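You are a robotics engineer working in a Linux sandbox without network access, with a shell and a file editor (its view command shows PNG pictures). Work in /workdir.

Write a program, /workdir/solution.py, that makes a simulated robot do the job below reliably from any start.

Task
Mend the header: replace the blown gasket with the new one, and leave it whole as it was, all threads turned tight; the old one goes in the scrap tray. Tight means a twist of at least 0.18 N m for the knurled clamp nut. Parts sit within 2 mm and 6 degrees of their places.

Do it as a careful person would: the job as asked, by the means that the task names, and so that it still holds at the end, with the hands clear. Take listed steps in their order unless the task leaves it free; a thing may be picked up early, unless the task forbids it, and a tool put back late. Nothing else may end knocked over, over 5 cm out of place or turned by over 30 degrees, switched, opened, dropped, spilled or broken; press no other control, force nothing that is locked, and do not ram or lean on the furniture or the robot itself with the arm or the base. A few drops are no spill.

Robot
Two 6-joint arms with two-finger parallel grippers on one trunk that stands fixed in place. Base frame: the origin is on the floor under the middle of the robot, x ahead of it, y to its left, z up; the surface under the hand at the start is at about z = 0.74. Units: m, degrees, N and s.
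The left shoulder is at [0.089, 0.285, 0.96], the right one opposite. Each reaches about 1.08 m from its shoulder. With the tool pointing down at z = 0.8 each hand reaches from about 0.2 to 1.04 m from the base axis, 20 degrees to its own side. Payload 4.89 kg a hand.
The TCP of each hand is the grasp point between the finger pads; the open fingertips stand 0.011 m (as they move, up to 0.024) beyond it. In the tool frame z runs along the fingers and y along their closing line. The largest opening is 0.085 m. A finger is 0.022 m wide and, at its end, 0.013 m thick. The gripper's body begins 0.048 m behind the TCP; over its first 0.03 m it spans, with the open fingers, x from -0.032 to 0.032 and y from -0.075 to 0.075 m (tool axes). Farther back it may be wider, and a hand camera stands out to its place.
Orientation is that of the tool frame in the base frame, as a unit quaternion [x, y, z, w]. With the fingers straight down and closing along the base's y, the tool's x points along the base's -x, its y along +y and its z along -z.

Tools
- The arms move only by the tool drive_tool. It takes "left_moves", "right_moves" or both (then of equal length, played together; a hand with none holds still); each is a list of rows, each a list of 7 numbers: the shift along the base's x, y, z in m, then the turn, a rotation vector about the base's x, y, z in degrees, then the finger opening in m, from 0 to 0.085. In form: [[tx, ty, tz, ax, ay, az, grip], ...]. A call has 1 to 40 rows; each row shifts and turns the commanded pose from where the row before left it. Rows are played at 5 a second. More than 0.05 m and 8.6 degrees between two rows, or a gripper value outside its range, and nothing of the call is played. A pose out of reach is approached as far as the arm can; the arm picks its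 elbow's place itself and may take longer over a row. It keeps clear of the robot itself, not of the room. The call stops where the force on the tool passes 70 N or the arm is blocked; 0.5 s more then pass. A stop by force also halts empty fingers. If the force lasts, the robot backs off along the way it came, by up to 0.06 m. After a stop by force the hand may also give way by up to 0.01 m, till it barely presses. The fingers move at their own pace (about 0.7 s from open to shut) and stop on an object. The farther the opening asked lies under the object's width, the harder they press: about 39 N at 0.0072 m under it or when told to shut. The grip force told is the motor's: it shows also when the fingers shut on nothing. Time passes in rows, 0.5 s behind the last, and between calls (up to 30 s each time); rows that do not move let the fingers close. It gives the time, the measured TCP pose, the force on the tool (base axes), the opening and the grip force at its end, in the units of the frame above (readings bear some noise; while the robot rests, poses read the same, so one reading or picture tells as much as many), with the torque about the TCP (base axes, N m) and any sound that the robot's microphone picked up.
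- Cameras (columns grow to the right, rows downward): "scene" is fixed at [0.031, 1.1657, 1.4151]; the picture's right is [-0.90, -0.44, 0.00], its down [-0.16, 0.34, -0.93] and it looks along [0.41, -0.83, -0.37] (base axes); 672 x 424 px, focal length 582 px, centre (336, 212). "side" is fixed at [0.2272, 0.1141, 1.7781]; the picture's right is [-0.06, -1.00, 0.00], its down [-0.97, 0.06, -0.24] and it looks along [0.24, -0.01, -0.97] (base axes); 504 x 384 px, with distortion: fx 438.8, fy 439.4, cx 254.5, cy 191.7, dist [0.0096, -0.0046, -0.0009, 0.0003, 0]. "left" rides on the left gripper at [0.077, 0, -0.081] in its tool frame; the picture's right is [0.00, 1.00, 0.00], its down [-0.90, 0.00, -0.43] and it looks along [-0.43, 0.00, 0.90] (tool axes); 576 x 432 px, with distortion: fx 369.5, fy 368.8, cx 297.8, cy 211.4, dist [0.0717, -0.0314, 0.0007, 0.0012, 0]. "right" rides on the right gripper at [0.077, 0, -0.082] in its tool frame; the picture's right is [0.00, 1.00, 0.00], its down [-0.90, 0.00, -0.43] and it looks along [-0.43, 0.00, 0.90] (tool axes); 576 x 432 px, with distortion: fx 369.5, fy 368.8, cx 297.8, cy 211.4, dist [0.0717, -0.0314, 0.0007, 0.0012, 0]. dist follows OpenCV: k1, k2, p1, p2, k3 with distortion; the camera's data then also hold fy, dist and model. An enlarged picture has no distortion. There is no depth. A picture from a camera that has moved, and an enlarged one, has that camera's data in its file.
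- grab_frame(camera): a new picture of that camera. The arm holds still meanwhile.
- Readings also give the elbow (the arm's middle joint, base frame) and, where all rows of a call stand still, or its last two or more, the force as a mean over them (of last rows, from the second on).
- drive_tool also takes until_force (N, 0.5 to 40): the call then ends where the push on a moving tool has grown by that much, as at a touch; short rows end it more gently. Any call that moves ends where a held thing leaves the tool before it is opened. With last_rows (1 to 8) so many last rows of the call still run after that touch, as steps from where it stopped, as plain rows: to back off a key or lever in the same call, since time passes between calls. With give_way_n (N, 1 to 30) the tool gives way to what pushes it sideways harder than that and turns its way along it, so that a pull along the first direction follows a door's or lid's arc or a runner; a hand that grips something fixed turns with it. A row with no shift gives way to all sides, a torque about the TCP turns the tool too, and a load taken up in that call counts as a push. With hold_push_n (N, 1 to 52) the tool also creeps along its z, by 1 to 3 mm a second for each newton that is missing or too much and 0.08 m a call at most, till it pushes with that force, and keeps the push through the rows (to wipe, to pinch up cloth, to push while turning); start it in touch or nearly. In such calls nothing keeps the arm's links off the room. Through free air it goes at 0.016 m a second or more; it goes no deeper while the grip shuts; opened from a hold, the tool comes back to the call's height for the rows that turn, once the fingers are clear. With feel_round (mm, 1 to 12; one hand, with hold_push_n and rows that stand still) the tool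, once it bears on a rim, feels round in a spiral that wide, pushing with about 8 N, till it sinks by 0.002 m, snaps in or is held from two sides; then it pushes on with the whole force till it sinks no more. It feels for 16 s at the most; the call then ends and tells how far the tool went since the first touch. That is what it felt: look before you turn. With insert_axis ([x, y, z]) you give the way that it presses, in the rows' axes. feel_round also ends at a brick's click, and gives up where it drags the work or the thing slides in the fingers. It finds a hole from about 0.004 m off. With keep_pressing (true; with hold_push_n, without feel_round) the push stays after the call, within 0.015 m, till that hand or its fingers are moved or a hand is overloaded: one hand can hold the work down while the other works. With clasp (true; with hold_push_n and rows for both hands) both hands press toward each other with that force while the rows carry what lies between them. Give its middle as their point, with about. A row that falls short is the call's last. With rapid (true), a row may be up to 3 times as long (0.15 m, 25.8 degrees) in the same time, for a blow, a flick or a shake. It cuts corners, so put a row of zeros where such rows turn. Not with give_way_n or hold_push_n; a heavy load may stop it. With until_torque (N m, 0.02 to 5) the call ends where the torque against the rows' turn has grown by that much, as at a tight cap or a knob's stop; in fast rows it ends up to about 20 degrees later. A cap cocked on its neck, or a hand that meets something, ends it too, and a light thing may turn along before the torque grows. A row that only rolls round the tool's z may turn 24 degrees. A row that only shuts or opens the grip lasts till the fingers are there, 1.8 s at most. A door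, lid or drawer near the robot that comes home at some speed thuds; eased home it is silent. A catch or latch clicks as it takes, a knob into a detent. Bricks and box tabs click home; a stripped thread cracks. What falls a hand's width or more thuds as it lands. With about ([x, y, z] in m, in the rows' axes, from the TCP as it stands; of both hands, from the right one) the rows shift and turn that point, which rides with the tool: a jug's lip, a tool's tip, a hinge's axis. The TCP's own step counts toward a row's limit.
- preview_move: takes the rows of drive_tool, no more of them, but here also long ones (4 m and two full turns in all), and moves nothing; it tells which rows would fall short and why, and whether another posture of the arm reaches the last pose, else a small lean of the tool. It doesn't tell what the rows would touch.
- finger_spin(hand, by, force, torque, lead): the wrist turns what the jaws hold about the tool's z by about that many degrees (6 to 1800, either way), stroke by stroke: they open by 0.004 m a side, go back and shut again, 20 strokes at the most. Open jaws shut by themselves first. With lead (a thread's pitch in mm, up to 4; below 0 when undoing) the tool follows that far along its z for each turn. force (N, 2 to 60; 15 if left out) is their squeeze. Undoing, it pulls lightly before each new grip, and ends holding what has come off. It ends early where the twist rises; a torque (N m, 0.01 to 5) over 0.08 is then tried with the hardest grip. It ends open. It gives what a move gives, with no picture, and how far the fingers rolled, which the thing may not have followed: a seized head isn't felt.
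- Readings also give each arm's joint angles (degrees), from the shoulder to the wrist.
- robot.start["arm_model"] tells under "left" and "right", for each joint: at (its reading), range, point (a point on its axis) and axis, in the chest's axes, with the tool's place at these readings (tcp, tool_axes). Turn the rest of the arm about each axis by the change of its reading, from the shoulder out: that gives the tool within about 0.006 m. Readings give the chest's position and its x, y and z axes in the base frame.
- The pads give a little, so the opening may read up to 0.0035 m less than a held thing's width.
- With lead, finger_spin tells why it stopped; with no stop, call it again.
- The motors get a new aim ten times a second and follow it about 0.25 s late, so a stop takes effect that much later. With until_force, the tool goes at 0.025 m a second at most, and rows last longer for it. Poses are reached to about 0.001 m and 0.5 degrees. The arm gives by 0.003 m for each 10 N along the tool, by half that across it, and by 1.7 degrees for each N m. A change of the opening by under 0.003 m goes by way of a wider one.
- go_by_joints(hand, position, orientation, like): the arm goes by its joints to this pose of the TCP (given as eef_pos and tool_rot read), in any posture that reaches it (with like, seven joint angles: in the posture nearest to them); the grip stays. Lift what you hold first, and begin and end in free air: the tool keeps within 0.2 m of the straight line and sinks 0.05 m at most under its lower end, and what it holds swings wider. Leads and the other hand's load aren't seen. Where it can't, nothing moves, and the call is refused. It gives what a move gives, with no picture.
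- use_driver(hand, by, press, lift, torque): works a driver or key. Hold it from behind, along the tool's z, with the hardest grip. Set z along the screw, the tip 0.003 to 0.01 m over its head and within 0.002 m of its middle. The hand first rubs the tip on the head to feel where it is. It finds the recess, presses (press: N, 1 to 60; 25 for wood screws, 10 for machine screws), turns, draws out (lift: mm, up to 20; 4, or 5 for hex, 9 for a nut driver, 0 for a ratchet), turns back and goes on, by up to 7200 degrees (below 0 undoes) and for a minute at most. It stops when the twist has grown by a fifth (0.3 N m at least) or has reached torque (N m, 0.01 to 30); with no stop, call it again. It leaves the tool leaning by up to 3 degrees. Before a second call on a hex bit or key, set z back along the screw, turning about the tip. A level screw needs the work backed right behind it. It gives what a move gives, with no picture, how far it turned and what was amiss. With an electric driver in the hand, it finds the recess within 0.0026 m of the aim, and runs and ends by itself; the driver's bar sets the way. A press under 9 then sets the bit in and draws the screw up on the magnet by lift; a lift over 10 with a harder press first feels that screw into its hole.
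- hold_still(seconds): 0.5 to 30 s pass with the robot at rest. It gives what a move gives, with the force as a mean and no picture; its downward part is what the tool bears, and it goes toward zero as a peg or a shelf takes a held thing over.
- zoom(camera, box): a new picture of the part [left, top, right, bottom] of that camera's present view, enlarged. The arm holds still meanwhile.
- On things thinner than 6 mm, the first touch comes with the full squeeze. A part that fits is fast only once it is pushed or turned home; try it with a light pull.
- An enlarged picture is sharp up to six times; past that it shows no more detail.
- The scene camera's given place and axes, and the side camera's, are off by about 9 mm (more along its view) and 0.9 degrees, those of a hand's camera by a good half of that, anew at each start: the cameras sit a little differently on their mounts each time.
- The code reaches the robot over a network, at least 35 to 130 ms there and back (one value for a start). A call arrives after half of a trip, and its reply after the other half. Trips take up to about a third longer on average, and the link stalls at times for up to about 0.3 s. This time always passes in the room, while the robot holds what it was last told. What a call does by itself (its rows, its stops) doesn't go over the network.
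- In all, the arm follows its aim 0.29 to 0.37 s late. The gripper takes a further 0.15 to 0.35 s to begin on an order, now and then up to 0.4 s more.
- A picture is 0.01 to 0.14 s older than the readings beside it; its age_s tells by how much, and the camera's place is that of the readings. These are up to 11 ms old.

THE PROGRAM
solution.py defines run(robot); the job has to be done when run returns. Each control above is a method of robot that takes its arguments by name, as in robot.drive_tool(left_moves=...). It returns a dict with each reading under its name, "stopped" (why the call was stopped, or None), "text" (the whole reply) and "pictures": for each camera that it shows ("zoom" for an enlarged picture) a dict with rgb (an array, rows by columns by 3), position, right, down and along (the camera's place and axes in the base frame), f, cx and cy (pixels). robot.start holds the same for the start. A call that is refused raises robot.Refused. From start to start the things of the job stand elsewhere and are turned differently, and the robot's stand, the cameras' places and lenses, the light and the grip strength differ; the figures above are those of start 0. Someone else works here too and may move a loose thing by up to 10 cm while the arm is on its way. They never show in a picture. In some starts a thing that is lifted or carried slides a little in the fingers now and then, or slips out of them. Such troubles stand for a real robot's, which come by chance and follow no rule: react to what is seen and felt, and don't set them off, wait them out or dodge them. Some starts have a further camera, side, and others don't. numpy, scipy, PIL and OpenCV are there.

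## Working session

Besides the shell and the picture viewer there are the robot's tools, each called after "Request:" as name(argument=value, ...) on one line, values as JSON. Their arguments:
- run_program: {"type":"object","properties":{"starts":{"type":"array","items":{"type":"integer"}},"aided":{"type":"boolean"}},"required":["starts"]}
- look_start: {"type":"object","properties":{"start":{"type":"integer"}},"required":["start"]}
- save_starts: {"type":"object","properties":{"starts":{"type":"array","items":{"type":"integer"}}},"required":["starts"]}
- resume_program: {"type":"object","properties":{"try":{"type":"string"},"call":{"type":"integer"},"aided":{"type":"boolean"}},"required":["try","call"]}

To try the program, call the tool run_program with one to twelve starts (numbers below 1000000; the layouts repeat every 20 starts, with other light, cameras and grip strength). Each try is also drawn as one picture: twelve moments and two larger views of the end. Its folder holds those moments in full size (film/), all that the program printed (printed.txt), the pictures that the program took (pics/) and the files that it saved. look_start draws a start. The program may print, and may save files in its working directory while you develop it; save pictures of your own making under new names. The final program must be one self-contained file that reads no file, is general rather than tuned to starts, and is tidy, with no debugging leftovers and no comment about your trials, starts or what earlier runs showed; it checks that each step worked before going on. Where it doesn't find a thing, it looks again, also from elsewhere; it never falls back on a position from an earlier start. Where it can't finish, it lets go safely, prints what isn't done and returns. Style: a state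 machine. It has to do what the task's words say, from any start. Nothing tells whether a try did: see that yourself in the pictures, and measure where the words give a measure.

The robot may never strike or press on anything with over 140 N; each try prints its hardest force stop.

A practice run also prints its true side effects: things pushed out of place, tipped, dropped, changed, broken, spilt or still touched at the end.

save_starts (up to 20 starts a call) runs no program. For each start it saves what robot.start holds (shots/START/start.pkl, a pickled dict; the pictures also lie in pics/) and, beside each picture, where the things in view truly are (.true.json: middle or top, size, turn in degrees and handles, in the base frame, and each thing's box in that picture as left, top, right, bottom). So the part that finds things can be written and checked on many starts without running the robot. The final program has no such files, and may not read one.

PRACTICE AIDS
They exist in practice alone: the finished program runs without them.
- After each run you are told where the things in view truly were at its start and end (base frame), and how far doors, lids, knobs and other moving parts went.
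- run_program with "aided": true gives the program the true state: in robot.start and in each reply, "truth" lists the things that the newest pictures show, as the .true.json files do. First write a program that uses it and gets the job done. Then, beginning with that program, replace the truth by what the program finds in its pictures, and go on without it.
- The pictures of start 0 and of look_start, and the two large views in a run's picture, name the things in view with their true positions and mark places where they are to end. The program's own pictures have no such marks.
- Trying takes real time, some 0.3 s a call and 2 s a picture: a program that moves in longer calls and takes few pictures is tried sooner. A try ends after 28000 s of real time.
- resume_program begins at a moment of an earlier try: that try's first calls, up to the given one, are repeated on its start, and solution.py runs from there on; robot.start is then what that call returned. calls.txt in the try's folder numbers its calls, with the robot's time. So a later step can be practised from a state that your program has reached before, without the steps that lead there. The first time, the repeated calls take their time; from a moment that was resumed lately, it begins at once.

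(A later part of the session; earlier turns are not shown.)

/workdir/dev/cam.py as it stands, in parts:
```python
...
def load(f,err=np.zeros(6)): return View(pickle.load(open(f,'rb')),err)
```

```bash
cd /workdir; cat dev/e9.py
```

```text
import json,pickle
np.set_printoptions(suppress=True,linewidth=200)
NAMES={'new':'new gasket','old':'blown gasket','casting':'header casting','yoke':'clamp yoke','nut':'knurled clamp nut','tray':'scrap tray','rest':'gasket rest'}
Rz=turn_z
class Mon(Arm):
    log=[]; known={}; held=None; rel=None; n=0
    def call(s,name,**k):
        st=super().call(name,**k); s.watch(s.reply,name); return st
    @property
    def yaw(s): return (s.rot*DOWN.inv()).as_euler('ZYX',degrees=True)[0]
    def show(s,tag=''):
        r=s.reply; print(tag,'t',r['t'],s.pos,'e',np.round((s.pos-s.p)*1e3,1),'F',s.read('wrist_force'),'T',s.read('ft_torque'),s.read('opening'),s.read('grasp_force'),(r['stopped'] or '')[:200])
    def pic(s,tag):
        Mon.n+=1; name='p%02d_%s'%(Mon.n,tag); r=s.robot.grab_frame(camera='left'); p=dict(r['pictures']['left'])
        p.update(tcp=s.pos,quat=s.rot.as_quat(),truth=r.get('truth'),opening=s.read('opening')); pickle.dump(p,open(name+'.pkl','wb')); s.watch(r,'pic '+tag)
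    def watch(s,r,name):
        T=[t for t in r.get('truth') or [] if 'centre' in t]; tm=s.reply['t']
        s.log.append(dict(t=tm,call=name,pos=s.pos.tolist(),quat=s.rot.as_quat().tolist(),F=s.read('wrist_force'),T=s.read('ft_torque'),op=s.read('opening'),gf=s.read('grasp_force'),stopped=r.get('stopped'),sound=r.get('sound'),held=s.held,truth=[(t['name'],t['centre'],t['yaw'],t['tilt']) for t in T if t['name'] in NAMES.values()]))
        if r.get('sound'): print('SOUND',tm,r['sound'])
        for key,nm in NAMES.items():
            c=[t for t in T if t['name']==nm]
            if key=='nut':
                if 'nut0' not in s.known:
                    if len(c)==2: c.sort(key=lambda t:t['centre'][1]); s.known['nut0'],s.known['nut1']=c
                    continue
                d=lambda k,t: np.linalg.norm(np.array(s.known[k]['centre'])-t['centre']) if k!=s.held else np.linalg.norm(s.pos-[0,0,0.019]-t['centre'])
                if len(c)==2: items=list(zip(('nut0','nut1'),c if d('nut0',c[0])+d('nut1',c[1])<d('nut0',c[1])+d('nut1',c[0]) else c[::-1]))
                else: items=[(min(('nut0','nut1'),key=lambda k:d(k,t)),t) for t in c]
            else: items=[(key,t) for t in c]
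            for k,t in items:
                if k==s.held:
                    rel=np.r_[s.rot.inv().apply(np.array(t['centre'])-s.pos)*1e3,(t['yaw']-s.yaw+180)%360-180,t['tilt']]
                    big=s.rel is not None and (np.abs(rel-s.rel)>[1.7,1.7,1.7,2.5,2.5]).any()
                    if big: print('SLIDE',tm,k,np.round(s.rel,1),'->',np.round(rel,1),'z %.3f'%s.pos[2],s.read('opening'),s.read('grasp_force'))
                    if s.rel is None or big: s.rel=rel
                elif k in s.known and (np.linalg.norm(np.array(t['centre'])-s.known[k]['centre'])>0.005 or abs(t['tilt']-s.known[k]['tilt'])>3):
                    print('MOVED',tm,k,s.known[k]['centre'],s.known[k]['yaw'],'->',t['centre'],t['yaw'],t['tilt'],'hand',np.round(s.pos,3))
                s.known[k]=t
    def at(s,k):
        t=s.known[k]; c=np.array(t['centre'],float)
        if k=='casting': c=c-Rz(t['yaw']+90).apply([0.029,0,0])
        return c,t['yaw']
    def go(s,*a,**k):
        st=s.move(*a,**k)
        if st: s.show('go'); raise Trouble(st)
    def view(s,tag,target,yaw,lean,d):
        out=np.r_[target[:2]-s.chain.point[0][:2],0]; ax=np.cross(out,UP)/np.linalg.norm(out)
        for a in range(0,60,5):
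            R=Rot.from_rotvec(ax*a,degrees=True)*hand_pose(yaw,lean); p=target-R.apply([0,0,d])
            if s.chain.solve(p,R) is not None: break
        s.go(p,R,rest=2); s.pic(tag)
    def grasp_pose(s,c,yaws,depth,rise):
        for lean in (0,10,-10,15,-15,20,-20,25,-25):
            o=[]
            for y in yaws:
                R=hand_pose(y,lean); p=c-R.apply([0,0,depth]); q=s.chain.solve(p+UP*rise,R)
                if q is not None: o.append((abs(q[-1]-s.joints[-1]),len(o),p,R))
            if o: return min(o)[2:]
        raise Trouble('reach')
def plan(b,H):
    res=0.004; xs=np.arange(-0.25,0.14,res); ys=np.arange(-0.42,0.18,res); X,Y=np.meshgrid(xs,ys,indexing='ij')
    def box(c,yaw,a,bb):
        q=Rz(-yaw).apply(np.stack([X-c[0],Y-c[1],0*X],-1).reshape(-1,3)).reshape(*X.shape,3); return (abs(q[...,0])<a)&(abs(q[...,1])<bb)
    free=(X>-0.215)&(X<0.107)&(Y<0.145)&(Y>-0.385)&~((X<-0.055)&(Y<-0.295))&~box((0,0),0,0.042,0.075)&~box((0.04,0),0,0.04,0.014)
    for k,a,bb in (('tray',0.07,0.05),('new',0.048,0.03)):
        c,y=b.at(k); free&=~box(c-H,y,a,bb)
    out={}
    for k,rects in (('casting',[((0,0),0.04,0.022),((0,0),0.02,0.046),((0.04,0),0.04,0.013)]),('yoke',[((0,0),0.04,0.012),((0,0),0.012,0.046)]),('nut0',[((0,0),0.04,0.014)]),('nut1',[((0,0),0.04,0.014)])):
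        D=ndimage.distance_transform_edt(free)*res; best=None
        for yaw in (0,-90):
            fp=np.zeros((51,51),bool); g=(np.arange(51)-25)*res; gx,gy=np.meshgrid(g,g,indexing='ij')
            q=Rz(-yaw).apply(np.stack([gx,gy,0*gx],-1).reshape(-1,3)).reshape(51,51,3)
            for c,a,bb in rects: fp|=(abs(q[...,0]-c[0])<=a)&(abs(q[...,1]-c[1])<=bb)
            cl=cv2.erode(D.astype(np.float32),fp.astype(np.uint8),borderValue=0)
            tall=(abs(X)>0.10)|(abs(Y)>0.15); far=np.hypot(X+H[0]-0.06,Y+H[1]-0.42)
            sc=np.minimum(cl,0.025)-0.03*np.hypot(X,Y)-(~tall)-(far<0.3)-(far>0.89)-0.002*(yaw!=0)
            i=np.unravel_index(sc.argmax(),sc.shape)
            if best is None or sc[i]>best[0]: best=(sc[i],np.array([X[i],Y[i]]),yaw,cl[i])
        _,c0,yaw,cl=best; out[k]=(H[:2]+c0,90+yaw)
        if cl<0.02: print('plan',k,np.round(c0,3),yaw,'clear %.3f'%cl)
        for c,a,bb in rects: free&=~box(c0+Rz(yaw).apply([*c,0])[:2],yaw,a,bb)
    return out
def shut(b,k,g):
    b.set_grip(g)
    if not b.holding: b.show('EMPTY'); raise Trouble('empty '+k)
    b.held=k; b.rel=None; b.watch(b.reply,'again')
class Lost(Exception): pass
def check(b,tag):
    if not b.holding:
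        b.show('LOST '+tag); k=b.held; b.held=None; b.pic('lost'); b.move(b.p+[0,0,0.08],grip=0.085,rest=2); b.pic('lost'); print(k,b.known[k]); raise Trouble('lost')
def lift(b,z,f=14):
    st=b.move([*b.p[:2],z],step=0.005,until_force=f)
    if st: b.show('lift stop'); check(b,'lift'); b.pic('liftstop'); raise Trouble('lift')
def carry(b,*a,**k):
    st=b.move(*a,**k)
    if st: b.show('carry stop')
    check(b,'carry')
    if st: raise Trouble(st)
def put(b,k,xy,R,z,opening):
    carry(b,[*xy,b.p[2]],R,step=0.03); carry(b,[*xy,z+0.015],step=0.02); b.pic(k+'_low')
    b.feel(z-0.008,4,0.0015)
    if abs(b.pos[2]-z)>0.003: b.show('put at other z')
    b.held=None; b.set_grip(opening); b.go([*xy,0.87],step=0.03,rest=1); b.pic(k+'_put')
def undo(b,k,xy,plan):
    b.go([*xy,0.89],grip=0.036); b.drive(b.roll(-b.wrist_room(-1))); b.go([*xy,0.855]); b.feel(0.8417,6,0.003); b.settle(np.r_[xy,0.8417])
    z=0.8417; b.set_grip(0.016); a=b.wrist_room(1)
    for i in range(10):
        st=b.drive(b.roll(a,a/360*0.00125)); z+=a/360*0.00125
        if st: b.show('stroke')
        if i>=6:
            if not b.feel(z+0.004,5,0.001): break
            b.go([*xy,z])
        b.drive(b.still(0.036)+b.roll(-a,0,0.036)+b.still(0.016))
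    if i!=6: print(k,'off after',i+1,a)
    b.held=k; b.rel=None; b.watch(b.reply,'again')
    lift(b,0.875); b.drive(b.roll(90-b.chain.heading(b.joints))+b.still()); b.pic(k+'_held'); check(b,k)
    put(b,k,plan[k][0],hand_pose(plan[k][1]),0.7675,0.04)
def pick(b,k,z,opening,g,ref=None):
    for attempt in range(4):
        c,y=b.at(k); p,R=b.grasp_pose(c,[y,y+180] if ref is None else [ref],z-c[2] if z>0.1 else z,0.09); z=p[2] if z<0.1 and 0 else z
        b.go([*p[:2],max(0.88,b.p[2])],R,grip=opening); b.go(p+UP*0.075,rest=2); b.pic(k+'_look')
        c2,y2=b.at(k)
        if np.linalg.norm(c2-c)>0.004: continue
        b.go(p+UP*0.02,step=0.02); st=b.feel(p[2],6,0.003); b.settle(p); b.pic(k+'_at')
        if st or np.linalg.norm(b.at(k)[0]-c)>0.004: b.show('pick miss'); b.go(b.p+UP*0.075); continue
        shut(b,k,g); return y
    raise Trouble('pick')
def insert(b,k,xy,zover,zseat,opening,period,f):
    carry(b,[*b.p[:2],zover+0.012],step=0.02)
    y=b.at(k)[1]; o=[]
    for dy in ([90-b.yaw] if period is None else [-90-y,-90-y+period]):
        q=b.chain.solve(np.r_[xy,b.p[2]],Rz(dy)*b.R)
        if q is not None: o.append((abs(q[-1]-b.joints[-1]),dy))
    carry(b,[*xy,b.p[2]],Rz(min(o)[1])*b.R,step=0.03,rest=2); b.pic(k+'_held')
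    c,y=b.at(k); dy=0 if period is None else -((y+90+period/2)%period-period/2)
    tgt=np.r_[xy+Rz(dy).apply(b.pos-c)[:2],zover]
    carry(b,tgt,Rz(dy)*b.R,step=0.01); b.settle(tgt); b.pic(k+'_over')
    b.feel(zseat-0.008,f,0.002); check(b,'insert')
    if abs(b.pos[2]-zseat)>0.003: print(k,'seat dz %.1f'%((b.pos[2]-zseat)*1e3),b.at(k),b.known[k]['tilt'],'t',b.reply['t'])
    if b.pos[2]>zseat+0.025: b.pic('jam'); raise Trouble('jam')
    if opening: b.held=None; b.set_grip(opening); b.go([*b.p[:2],0.89],step=0.02,rest=2); b.pic(k+'_on')
def screw(b,k):
    b.held=None; b.drive(b.still(0.036)+b.roll(b.wrist_room(1),0,0.036)+b.still(0.016)); b.go(b.p-[0,0,0.001]); a=b.wrist_room(-1)
    for i in range(12):
        st=b.drive(b.roll(-a,-a/360*0.00125),until_torque=0.15)
        if st: b.show('torque %d'%i); break
        b.drive(b.still(0.036)+b.roll(a,0,0.036)+b.still(0.016))
    y=b.at(k)[1]; b.set_grip(0.036); b.drive(b.roll(b.wrist_room(1)-150))
    b.call('finger_spin',hand='left',by=200,lead=1.25,torque=0.3); print(b.reply['text'].split('fingers rolled')[-1].replace('\n',' '),y,b.at(k)); b.sync(); b.grip=0.04
    b.go(b.p+[0,0,0.045])
def job(robot):
    o=Arm(robot,'right'); o.move([0.45,-0.5,1.1])
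    b=Mon(robot,'left'); b.watch(robot.start,'start')
    b.go([0.45,0.1,1.15],hand_pose(0),rest=2); b.pic('s0')
    H=b.at('yoke')[0]-[0.0003,0.0003,0]
    for i,(d,yaw,lean) in enumerate([((-0.05,-0.02),0,20),((-0.05,-0.22),0,20),((-0.10,-0.12),0,5)]):
        b.view('s%d'%(i+1),np.r_[H[:2]+d+[-0.33*np.sin(np.radians(lean)),0],0.74],yaw,lean,0.33)
    P=np.array([H[0],H[1],0.80])
    for i,(yaw,tilt,d) in enumerate([(0,0,0.17),(0,-25,0.11),(0,18,0.12),(-60,0,0.11),(45,0,0.10),(90,-25,0.12),(90,0,0.10)]):
        b.view('v%d'%i,P,yaw,tilt,d)
    pl=plan(b,H); S=[H[:2]+[0,-0.035],H[:2]+[0,0.035]]
    undo(b,'nut0',S[0],pl); undo(b,'nut1',S[1],pl)
    pick(b,'yoke',0.829,0.04,0.014,90); lift(b,0.89); carry(b,rest=1); b.pic('yoke_held'); put(b,'yoke',pl['yoke'][0],hand_pose(pl['yoke'][1]),0.788,0.04)
    pick(b,'casting',0.8185,0.04,0.018,90); lift(b,0.895); carry(b,rest=1); b.pic('casting_held'); put(b,'casting',pl['casting'][0],hand_pose(pl['casting'][1]),0.7865,0.04)
    pick(b,'old',0.7845,0.058,0.036,90); lift(b,0.865); carry(b,rest=1); b.pic('old_held')
    for i in range(2):
        c,y=b.at('tray'); p,R=b.grasp_pose(c,[y,y+180],0.01,0.12); carry(b,[*c[:2],0.88],R,step=0.03,rest=2); b.pic('tray_look')
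        if np.linalg.norm(c-b.at('tray')[0])<0.004: break
    put(b,'old',c[:2],R,0.766,0.056)
    pick(b,'new',0.016,0.058,0.036); insert(b,'new',H[:2],0.854,0.787,0.056,180,3)
    pick(b,'casting',0.7865,0.04,0.018); insert(b,'casting',H[:2],0.884,0.8185,0.04,360,8)
    pick(b,'yoke',0.787,0.04,0.014); insert(b,'yoke',H[:2],0.884,0.828,0.04,180,8)
    for i,k in enumerate(('nut0','nut1')):
        pick(b,k,0.7675,0.04,0.016,pl[k][1]); insert(b,k,S[i],0.863,0.8495,None,None,4); screw(b,k)
    b.go([H[0]-0.05,H[1],0.9],hand_pose(0,-25),rest=2,grip=0.085); b.pic('end'); print('DONE',b.reply['t'])
def run(robot):
    try: job(robot)
    except Trouble as e: print('FAILED',str(e)[:600])
    finally: json.dump(Mon.log,open('log.json','w'))
```

```bash
cd /workdir; cat dev/cam.py dev/ba.py dev/o1.py dev/mk.py; sed -n 1,200p dev/e10.py
```

```text
import numpy as np, cv2, pickle
from scipy.spatial.transform import Rotation as Rot
from scipy.optimize import least_squares
class View:
    def __init__(s,p,err=np.zeros(6)):
        s.p=p; s.rgb=p['rgb']
        A=np.array([p['right'],p['down'],p['along']],float).T
        u,_,vt=np.linalg.svd(A); s.R0=u@vt; s.c0=np.array(p['position'],float)
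        s.K=np.array([[p['f'],0,p['cx']-.5],[0,p.get('fy',p['f']),p['cy']-.5],[0,0,1.]])
        s.dist=np.array(p.get('dist',np.zeros(5)),float)
        s.set(err)
    def set(s,err):
        s.c=s.c0+s.R0@err[:3]; s.R=s.R0@Rot.from_rotvec(err[3:]).as_matrix(); return s
    def project(s,P):
        q=(np.asarray(P)-s.c)@s.R; x=q[...,0]/q[...,2]; y=q[...,1]/q[...,2]
        k1,k2,p1,p2,k3=s.dist; r2=x*x+y*y; g=1+r2*(k1+r2*(k2+r2*k3))
        xd=x*g+2*p1*x*y+p2*(r2+2*x*x); yd=y*g+p1*(r2+2*y*y)+2*p2*x*y
        return np.stack([s.K[0,0]*xd+s.K[0,2],s.K[1,1]*yd+s.K[1,2]],-1)
    def norm(s,uv):
        n=cv2.undistortPoints(np.asarray(uv,float).reshape(-1,1,2),s.K,s.dist).reshape(-1,2)
        return np.c_[n,np.ones(len(n))]
    def rays(s,uv): return s.norm(uv)@s.R.T
    def hit(s,uv,z):
        d=s.rays(uv); return s.c+d*((z-s.c[2])/d[:,2])[:,None]
    def ortho(s,c,z,half,res,yaw=0):
        # picture up = +x, picture left = +y
        n=int(2*half[0]/res); m=int(2*half[1]/res)
        X,Y=np.meshgrid(half[0]-(np.arange(n)+.5)*res,half[1]-(np.arange(m)+.5)*res,indexing='ij')
        P=np.stack([X+c[0],Y+c[1],np.full_like(X,z)],-1); uv=s.project(P).astype(np.float32)
        return cv2.remap(s.rgb,uv[...,0],uv[...,1],cv2.INTER_CUBIC)
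def load(f,err=np.zeros(6)): return View(pickle.load(open(f,'rb')),err)
import sys,time; sys.path.insert(0,'/workdir/dev')
from cam import *
def feats(v):
    g=cv2.cvtColor(v.rgb,cv2.COLOR_RGB2GRAY)
    k,d=cv2.SIFT_create(1500,contrastThreshold=0.008,enable_precise_upscale=True).detectAndCompute(g,None)
    return v.norm([q.pt for q in k]),d
def resid(err,views,pairs):
    for v in views: v.set(err)
    out=[]
    for i,j,a,b in pairs:
        da=a@views[i].R.T; db=b@views[j].R.T; t=views[j].c-views[i].c
        e=np.einsum('ij,ij->i',np.cross(da,db),np.broadcast_to(t,da.shape))
        la=np.cross(db,t)@views[i].R; lb=np.cross(t,da)@views[j].R
        out.append(e/np.sqrt((la[:,:2]**2).sum(1)+(lb[:,:2]**2).sum(1)))
    return np.concatenate(out)*370
def calib(views):
    F=[feats(v) for v in views]; pairs=[]
    for i in range(len(views)):
        for j in range(i):
            if np.linalg.norm(views[i].c0-views[j].c0)<0.01: continue
            m=[a for a,b in cv2.BFMatcher().knnMatch(F[i][1],F[j][1],k=2) if a.distance<0.7*b.distance]
            if len(m)>8: pairs.append((i,j,F[i][0][[a.queryIdx for a in m]],F[j][0][[a.trainIdx for a in m]]))
    err=np.zeros(6)
    for sc in (8,3,1,0.4):
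        r=least_squares(resid,err,args=(views,pairs),loss='cauchy',f_scale=sc,x_scale=[.001]*3+[.003]*3); err=r.x
    res=resid(err,views,pairs)
    cov=np.linalg.inv(r.jac.T@r.jac)*0.3**2
    print(len(res),(abs(res)<1).sum(),'mad',np.median(abs(res)).round(3),'err mm',(err[:3]*1e3).round(2),'deg',np.degrees(err[3:]).round(3),'sd',(np.sqrt(np.diag(cov))*1e3).round(2))
    return err
if __name__=='__main__':
    D='/workdir/runs/003_start0/'
    for names in ([f'v{i:02d}' for i in range(12)],[f'z{i:02d}' for i in range(12)],[f'{a}{i:02d}' for i in range(12) for a in 'vz'],[f'v{i:02d}' for i in (0,1,3,6,8)],[f'v{i:02d}' for i in (0,1,2,5,9)]):
        t=time.time(); err=calib([load(D+n+'.pkl') for n in names]); print(time.time()-t, list(err))
import sys; sys.path.insert(0,'/workdir/dev')
from cam import *
E0=np.array([-0.0001,-0.00279,-0.00106,-0.00511,0.00592,0.00113])
def grid(im,half,res,step=0.01):
    im=im.copy()
    for a in np.arange(-0.2,0.2,step):
        r=int(round((half[0]-a)/res-.5)); c=int(round((half[1]-a)/res-.5))
        col=np.array((255,255,0) if abs(a)<1e-6 else (255,255,255))
        if 0<=r<im.shape[0]: im[r]=im[r]*0.7+0.3*col
        if 0<=c<im.shape[1]: im[:,c]=im[:,c]*0.7+0.3*col
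    return im
def sheet(D,items,c,half,res,cols,out,err=E0):
    ims=[]
    for n,z in items:
        im=grid(load(D+n+'.pkl',err).ortho(c,z,half,res),half,res); cv2.putText(im,f'{n} z={z}',(4,16),0,0.5,(0,255,0),1); ims.append(im)
    while len(ims)%cols: ims.append(ims[0]*0)
    cv2.imwrite(out,np.vstack([np.hstack(ims[j:j+cols]) for j in range(0,len(ims),cols)])[:,:,::-1])
if __name__=='__main__':
    D='/workdir/runs/003_start0/'
    sheet(D,[('z00',.831),('z09',.831),('z03',.831),('z06',.831),('v00',.748),('v09',.748),('v03',.748),('v06',.748)],(0.527,0.125),(0.05,0.08),0.0002,2,'/workdir/pics/o.png')
import sys,glob,pickle,cv2,numpy as np
# usage: mk.py cols scale run/tag ... ; tag may carry :l,t,r,b
def get(spec):
    spec,*box=spec.split(':'); d,tag=spec.split('/'); k=0
    if '#' in tag: tag,k=tag.split('#'); k=int(k)
    f=sorted(glob.glob(f'/workdir/runs/{d}/*_{tag}.pkl') or glob.glob(f'/workdir/runs/{d}/{tag}*.pkl'))[k]
    im=np.ascontiguousarray(pickle.load(open(f,'rb'))['rgb'][:,:,::-1])
    if box: l,t,r,b=map(int,box[0].split(',')); im=cv2.resize(im[t:b,l:r],(576,432),interpolation=cv2.INTER_CUBIC)
    return cv2.resize(im,(576,432)),d.split('_')[1]+' '+f.split('/')[-1][:-4]
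cols,sc=int(sys.argv[1]),float(sys.argv[2]); ims=[]
for s in sys.argv[3:]:
    im,n=get(s); im=cv2.resize(im,None,fx=sc,fy=sc,interpolation=cv2.INTER_AREA); cv2.putText(im,n,(4,14),0,0.5,(0,255,255),1); ims.append(im)
while len(ims)%cols: ims.append(ims[0]*0)
cv2.imwrite('/workdir/pics/m.png',np.vstack([np.hstack(ims[j:j+cols]) for j in range(0,len(ims),cols)]))
def job(robot):
    b=Mon(robot,'left'); b.grip=0.04; b.R=hand_pose(90); b.watch(robot.start,'start')
    def free(): return b.known['casting']['centre'][2]-b.known['old']['centre'][2]>0.021
    import builtins; pr=builtins.print; builtins.print=lambda *a,**k: None if a and a[0] in('MOVED','SLIDE') else pr(*a,**k)
    b.set_grip(0.018); z=b.p[2]; g=0.018; rng=np.random.default_rng(1); P=np.array([0.4267,0.0747,z])
    def drag(d,a): 
        b.drive([[*d,0,0,0,a,g]]+[[0,0,0.004,0,0,0,g]]*5+[[*-np.array(d),0,0,0,-a,g]]+b.still())
    pats={'x':[((0.004,0),0),((-0.004,0),0)],'twist':[((0,0),4),((0,0),-4)],'y':[((0,0.004),0),((0,-0.004),0)],'diag':[((0.003,0.003),0),((-0.003,-0.003),0),((0.003,-0.003),0),((-0.003,0.003),0)]}
    for trial in range(12):
        name=list(pats)[trial%4]
        b.move(P+[*rng.uniform(-0.0006,0.0006,2),0.003],step=0.005); b.feel(z-0.005,6,0.003); b.move(b.p-UP*0.008,step=0.002,rest=3); f=b.read('wrist_force')[2]; b.move(b.p+UP*0.008,step=0.002)
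        b.move(P+UP*0.008,step=0.005)
        if free(): print(trial,'not stuck',f); continue
        for i in range(6):
            drag(*pats[name][i%len(pats[name])])
            if free(): break
            b.move(P+UP*0.008,step=0.01)
        print(trial,name,'press',f,'free' if free() else 'STUCK',i+1,b.known['casting']['tilt'],b.known['old']['tilt'])
```

```bash
cd /workdir; ls runs/013_start10 | tr '\n' ' '; python3 dev/mk.py 3 0.8 013_start10/s0 013_start10/s1 013_start10/s2 013_start10/s3 013_start10/v0 013_start10/v1 013_start10/v2 013_start10/v3 013_start10/v4 013_start10/v5 013_start10/v6 013_start10/end; cat start0/pics/000_left.json; python3 - <<'E'
import pickle,glob
p=pickle.load(open(glob.glob('runs/013_start10/*_s0.pkl')[0],'rb'))
for k,v in p.items():
    if k!='rgb':
        if k=='truth':
            for t in v: print(t)
        else: print(k,v)
E
```

```text
calls.txt film film.png log.json p01_s0.pkl p02_s1.pkl p03_s2.pkl p04_s3.pkl p05_v0.pkl p06_v1.pkl p07_v2.pkl p08_v3.pkl p09_v4.pkl p10_v5.pkl p11_v6.pkl p12_nut0_held.pkl p13_nut0_low.pkl p14_nut0_put.pkl p15_nut1_held.pkl p16_nut1_low.pkl p17_nut1_put.pkl p18_yoke_look.pkl p19_yoke_at.pkl p20_yoke_held.pkl p21_yoke_low.pkl p22_yoke_put.pkl p23_casting_look.pkl p24_casting_at.pkl p25_casting_held.pkl p26_casting_low.pkl p27_casting_put.pkl p28_old_look.pkl p29_old_at.pkl p30_old_held.pkl p31_tray_look.pkl p32_old_low.pkl p33_old_put.pkl p34_new_look.pkl p35_new_at.pkl p36_new_held.pkl p37_new_over.pkl p38_new_on.pkl p39_casting_look.pkl p40_casting_at.pkl p41_casting_held.pkl p42_casting_over.pkl p43_casting_on.pkl p44_yoke_look.pkl p45_yoke_at.pkl p46_yoke_held.pkl p47_yoke_over.pkl p48_yoke_on.pkl p49_nut0_look.pkl p50_nut0_at.pkl p51_nut0_held.pkl p52_nut0_over.pkl p53_nut1_look.pkl p54_nut1_at.pkl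 p55_nut1_held.pkl p56_nut1_over.pkl p57_end.pkl pics printed.txt solution.py {"position": [0.614, 0.417, 1.1509], "right": [-0.0006, 1.0, 0.0002], "down": [0.9025, 0.0005, 0.4308], "along": [0.4308, 0.0005, -0.9025], "f": 369.5, "cx": 297.8, "cy": 211.4, "fy": 368.8, "dist": [0.0717, -0.0314, 0.0007, 0.0012, 0], "model": "radial", "age_s": 0.03}position [0.3729 0.0996 1.2321]
right [-1.7e-03  1.0e+00  7.0e-04]
down [0.9023 0.0012 0.431 ]
along [ 0.431   0.0013 -0.9023]
f 369.5
cx 297.8
cy 211.4
fy 368.8
dist [ 0.0717 -0.0314  0.0007  0.0012  0.    ]
model radial
age_s 0.025
tcp [0.4497 0.1007 1.1502]
quat [0. 1. 0. 0.]
{'name': 'new gasket', 'centre': [0.51, 0.022, 0.759], 'size': [0.096, 0.044, 0.002], 'yaw': -104.0, 'tilt': 0, 'foot_top_z': [0.758, 0.76]}
{'name': 'header casting', 'centre': [0.556, 0.175, 0.788], 'size': [0.092, 0.098, 0.033], 'yaw': -90.0, 'tilt': 0, 'foot_top_z': [0.772, 0.805]}
{'name': 'clamp yoke', 'centre': [0.527, 0.175, 0.798], 'size': [0.092, 0.024, 0.034], 'yaw': -90.0, 'tilt': 0, 'foot_top_z': [0.781, 0.815]}
{'name': 'knurled clamp nut', 'centre': [0.527, 0.21, 0.823], 'size': [0.026, 0.026, 0.016], 'yaw': -90.0, 'tilt': 0, 'foot_top_z': [0.815, 0.831]}
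{'name': 'knurled clamp nut', 'centre': [0.527, 0.14, 0.823], 'size': [0.026, 0.026, 0.016], 'yaw': -90.0, 'tilt': 0, 'foot_top_z': [0.815, 0.831]}
{'name': 'blown gasket', 'centre': [0.527, 0.175, 0.771], 'size': [0.096, 0.044, 0.002], 'yaw': -90.0, 'tilt': 0, 'foot_top_z': [0.77, 0.772]}
{'name': 'scrap tray', 'top': [0.376, 0.004, 0.744], 'size': [0.134, 0.094], 'yaw': -86.0}
{'name': 'whistle bell', 'centre': [0.433, -0.435, 0.773], 'size': [0.034, 0.034, 0.046], 'yaw': -90.0, 'tilt': 0, 'foot_top_z': [0.75, 0.796]}
{'name': 'spacer sleeve', 'centre': [0.433, -0.37, 0.771], 'size': [0.013, 0.013, 0.042], 'yaw': -90.0, 'tilt': 0, 'foot_top_z': [0.75, 0.792]}
{'name': 'copper washer', 'centre': [0.363, -0.45, 0.759], 'size': [0.029, 0.029, 0.002], 'yaw': -90.0, 'tilt': 0, 'foot_top_z': [0.758, 0.76]}
{'name': 'valve bonnet', 'centre': [0.363, -0.385, 0.768], 'size': [0.032, 0.032, 0.037], 'yaw': -90.0, 'tilt': 0, 'foot_top_z': [0.75, 0.787]}
{'name': 'acorn nut', 'centre': [0.439, -0.313, 0.763], 'size': [0.025, 0.025, 0.026], 'yaw': -90.0, 'tilt': 0, 'foot_top_z': [0.75, 0.776]}
{'name': 'whistle parts board', 'centre': [0.399, -0.335, 0.753], 'size': [0.41, 0.14, 0.026], 'yaw': -90.0, 'tilt': 0, 'foot_top_z': [0.74, 0.766]}
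{'name': 'pivot pin', 'centre': [0.361, -0.32, 0.761], 'size': [0.012, 0.035, 0.012], 'yaw': -90.0, 'tilt': 0, 'foot_top_z': [0.755, 0.767]}
{'name': 'valve plunger', 'centre': [0.363, -0.265, 0.763], 'size': [0.014, 0.014, 0.027], 'yaw': -90.0, 'tilt': 0, 'foot_top_z': [0.75, 0.777]}
{'name': 'gasket rest', 'centre': [0.51, 0.022, 0.749], 'size': [0.09, 0.06, 0.018], 'yaw': -104.0, 'tilt': 0, 'foot_top_z': [0.74, 0.758]}
opening 0.0852
```

View /workdir/pics/m.png

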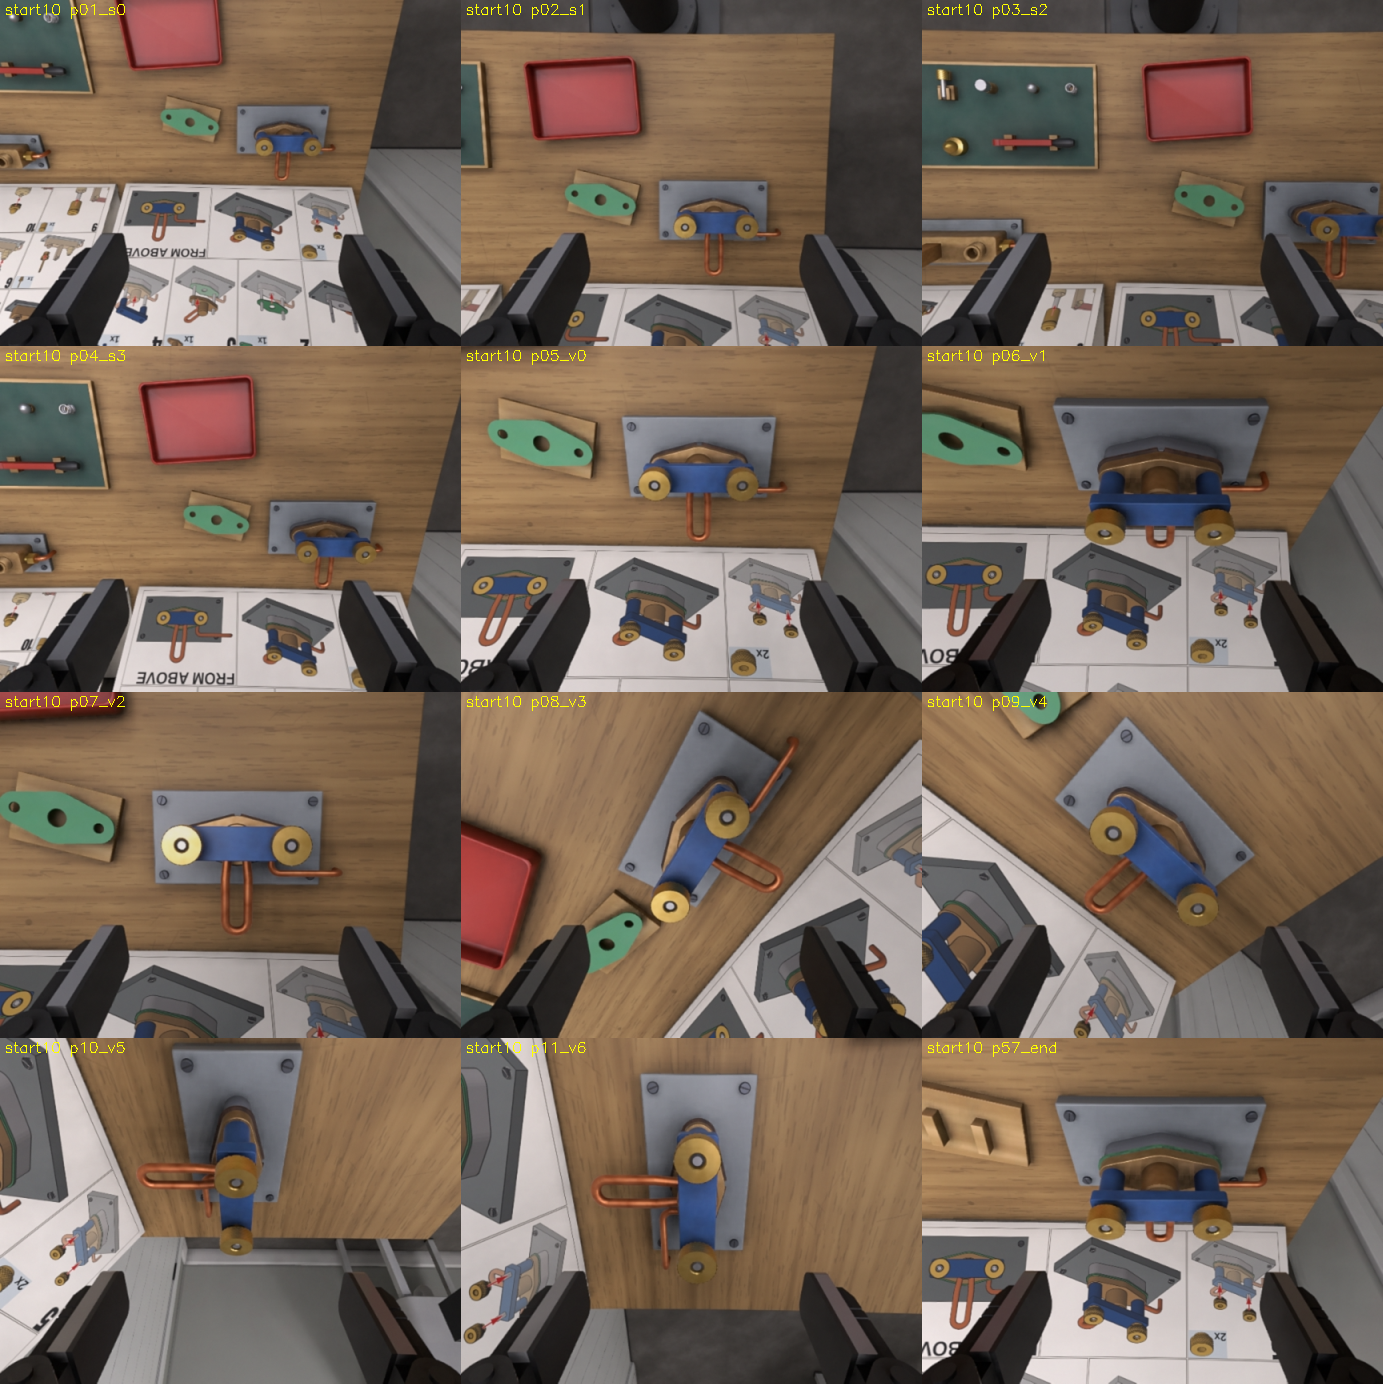

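```bash
cd /workdir; R=013_start10; python3 dev/mk.py 4 0.65 $R/nut0_held $R/nut0_low $R/nut0_put $R/yoke_look $R/yoke_at $R/yoke_held $R/yoke_put $R/casting_look $R/casting_at $R/casting_held $R/casting_put $R/old_look $R/old_at $R/old_held $R/tray_look $R/old_put; cp pics/m.png pics/m1.png; python3 dev/mk.py 4 0.65 $R/new_look $R/new_at $R/new_held $R/new_over $R/new_on $R/casting_look#1 $R/casting_at#1 $R/casting_held#1 $R/casting_over $R/casting_on $R/yoke_look#1 $R/yoke_at#1 $R/yoke_held#1 $R/yoke_over $R/yoke_on $R/nut0_look $R/nut0_at $R/nut0_held#1 $R/nut0_over $R/nut1_over
```

```text
(no output)
```

View /workdir/pics/m1.png

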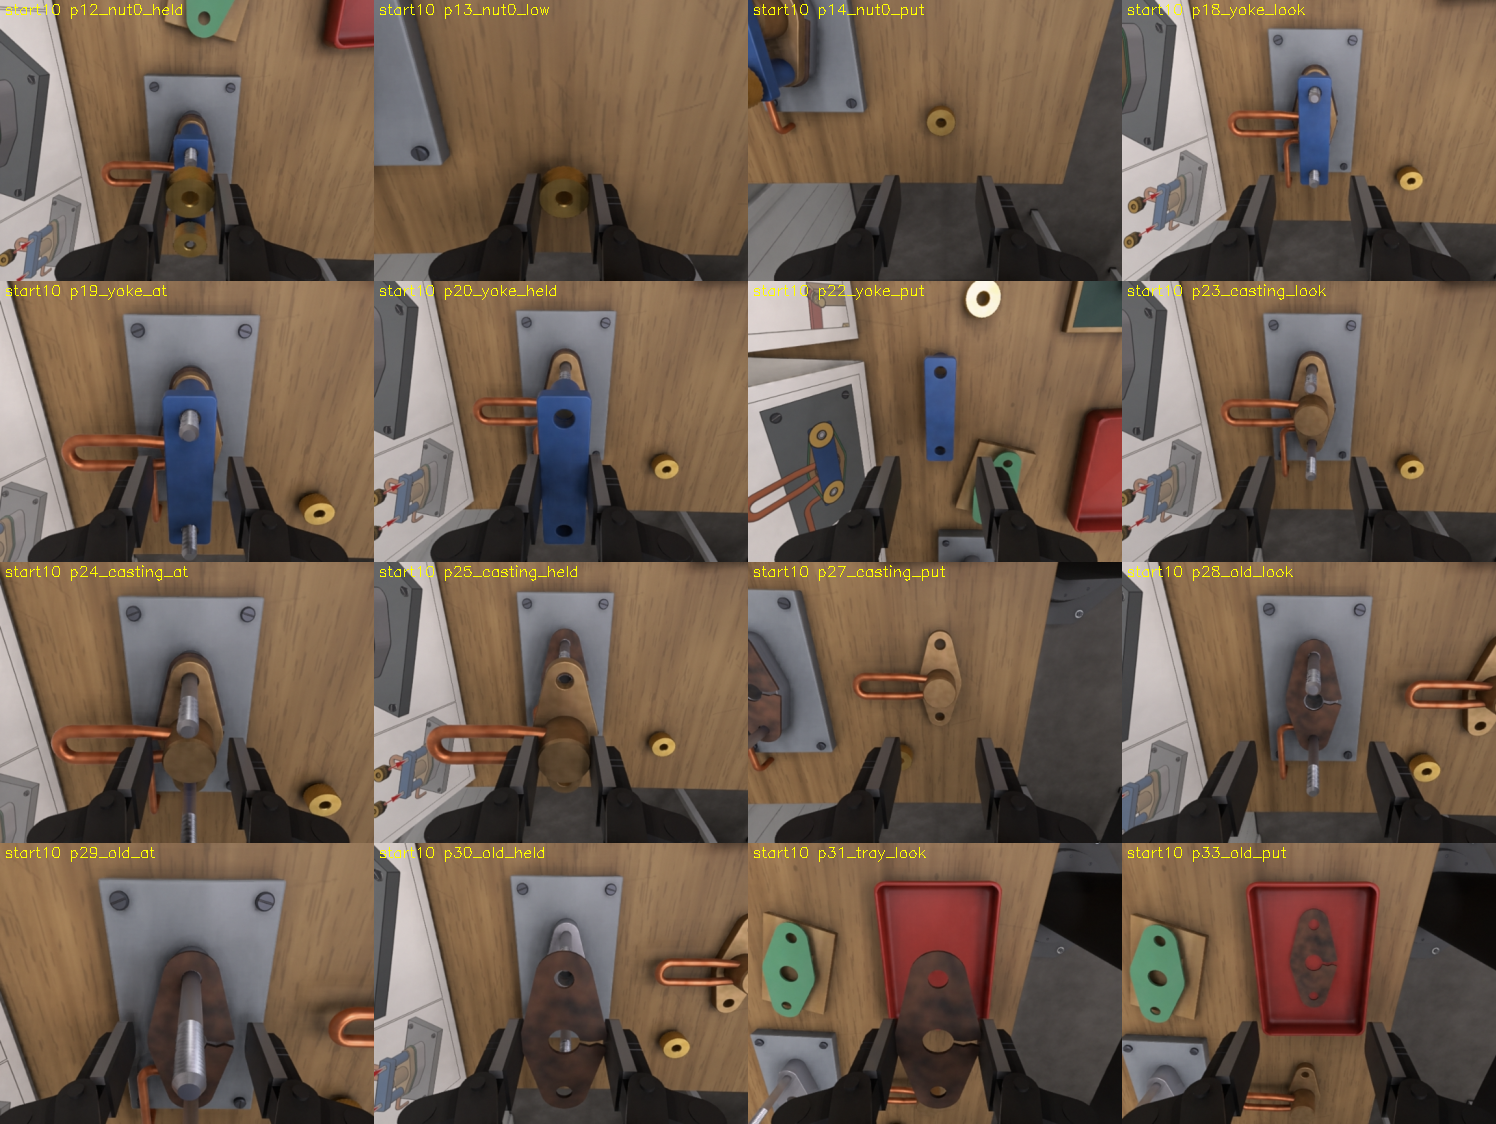

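View /workdir/pics/m.png

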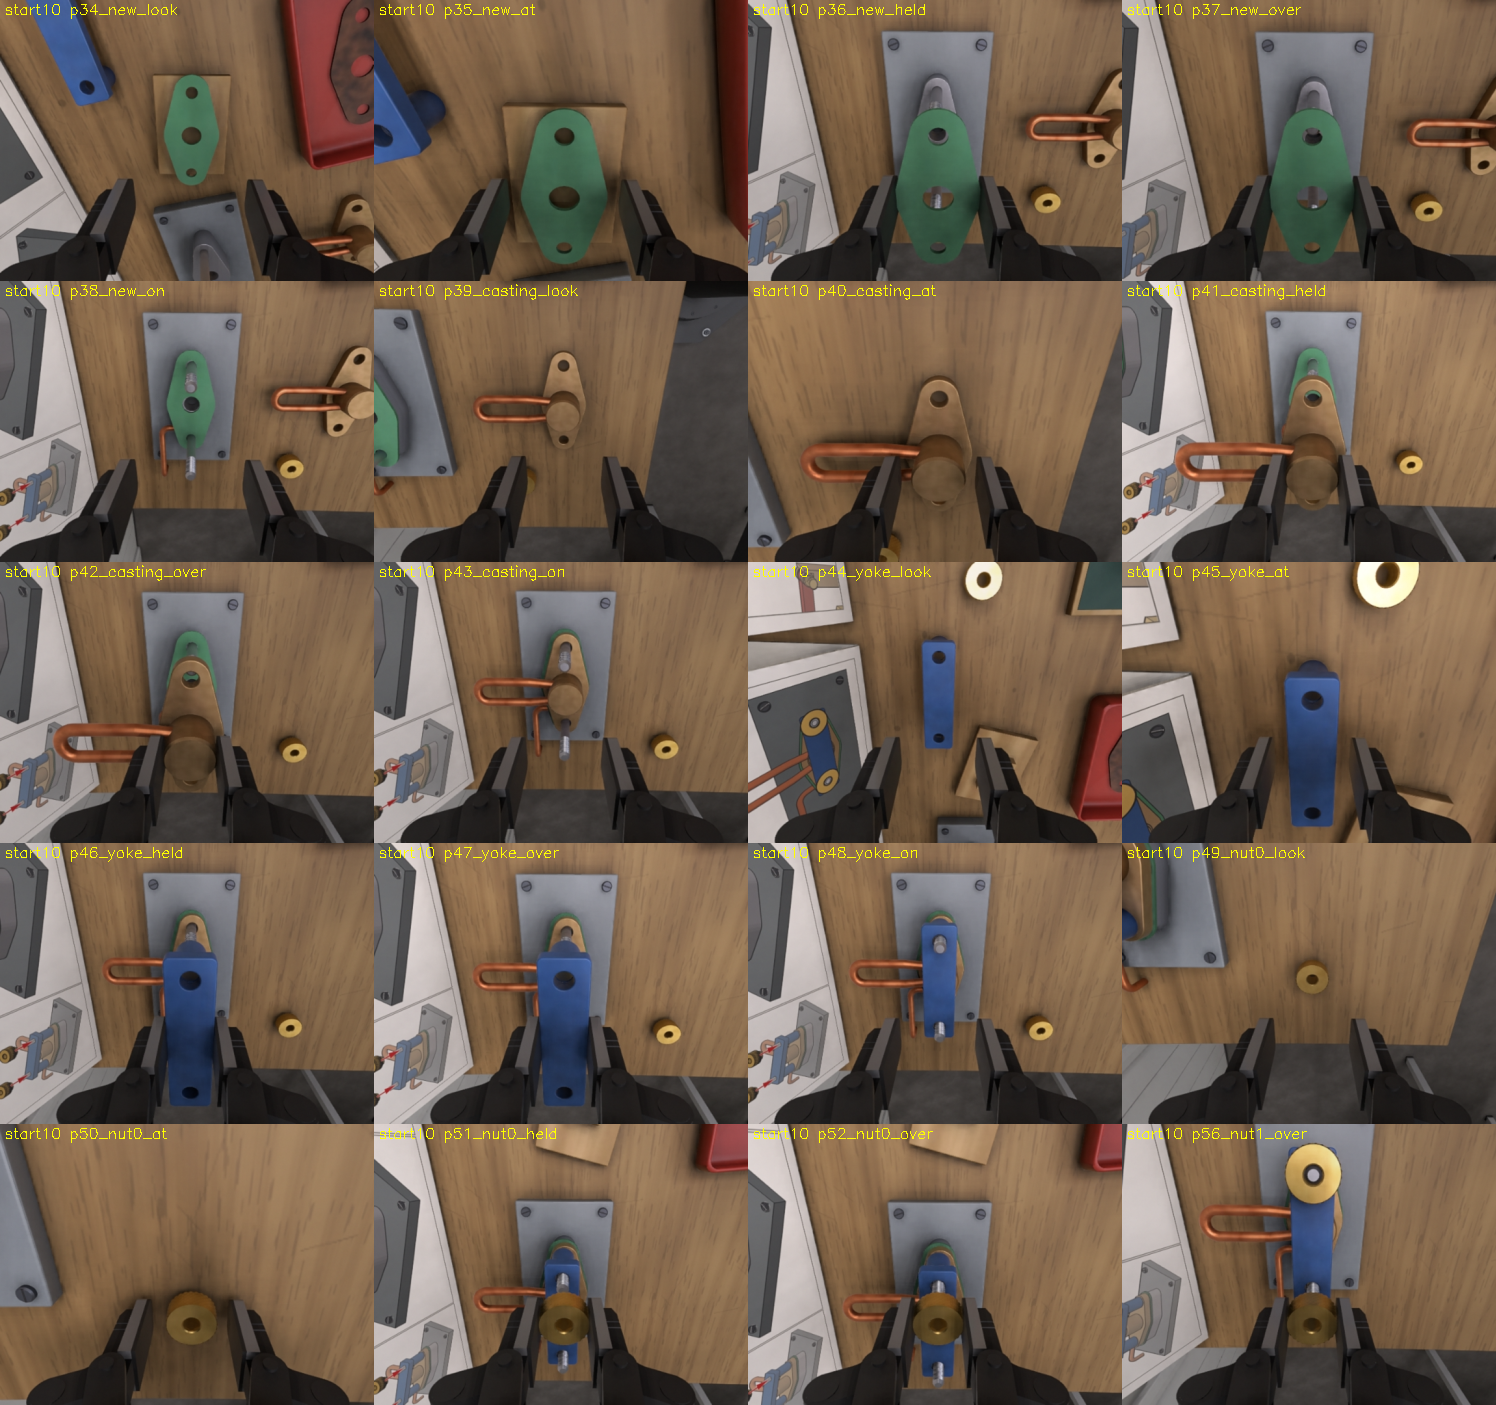

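```bash
cd /workdir; python3 dev/mk.py 4 0.65 $(for i in 1 2 3 4 5 6 7 8 9 10 11 12; do echo 013_start$i/s0; done) $(for i in 1 2 3 4 5 6 7 8 9 10 11 12; do echo 013_start$i/casting_put; done)
```

```text
(no output)
```

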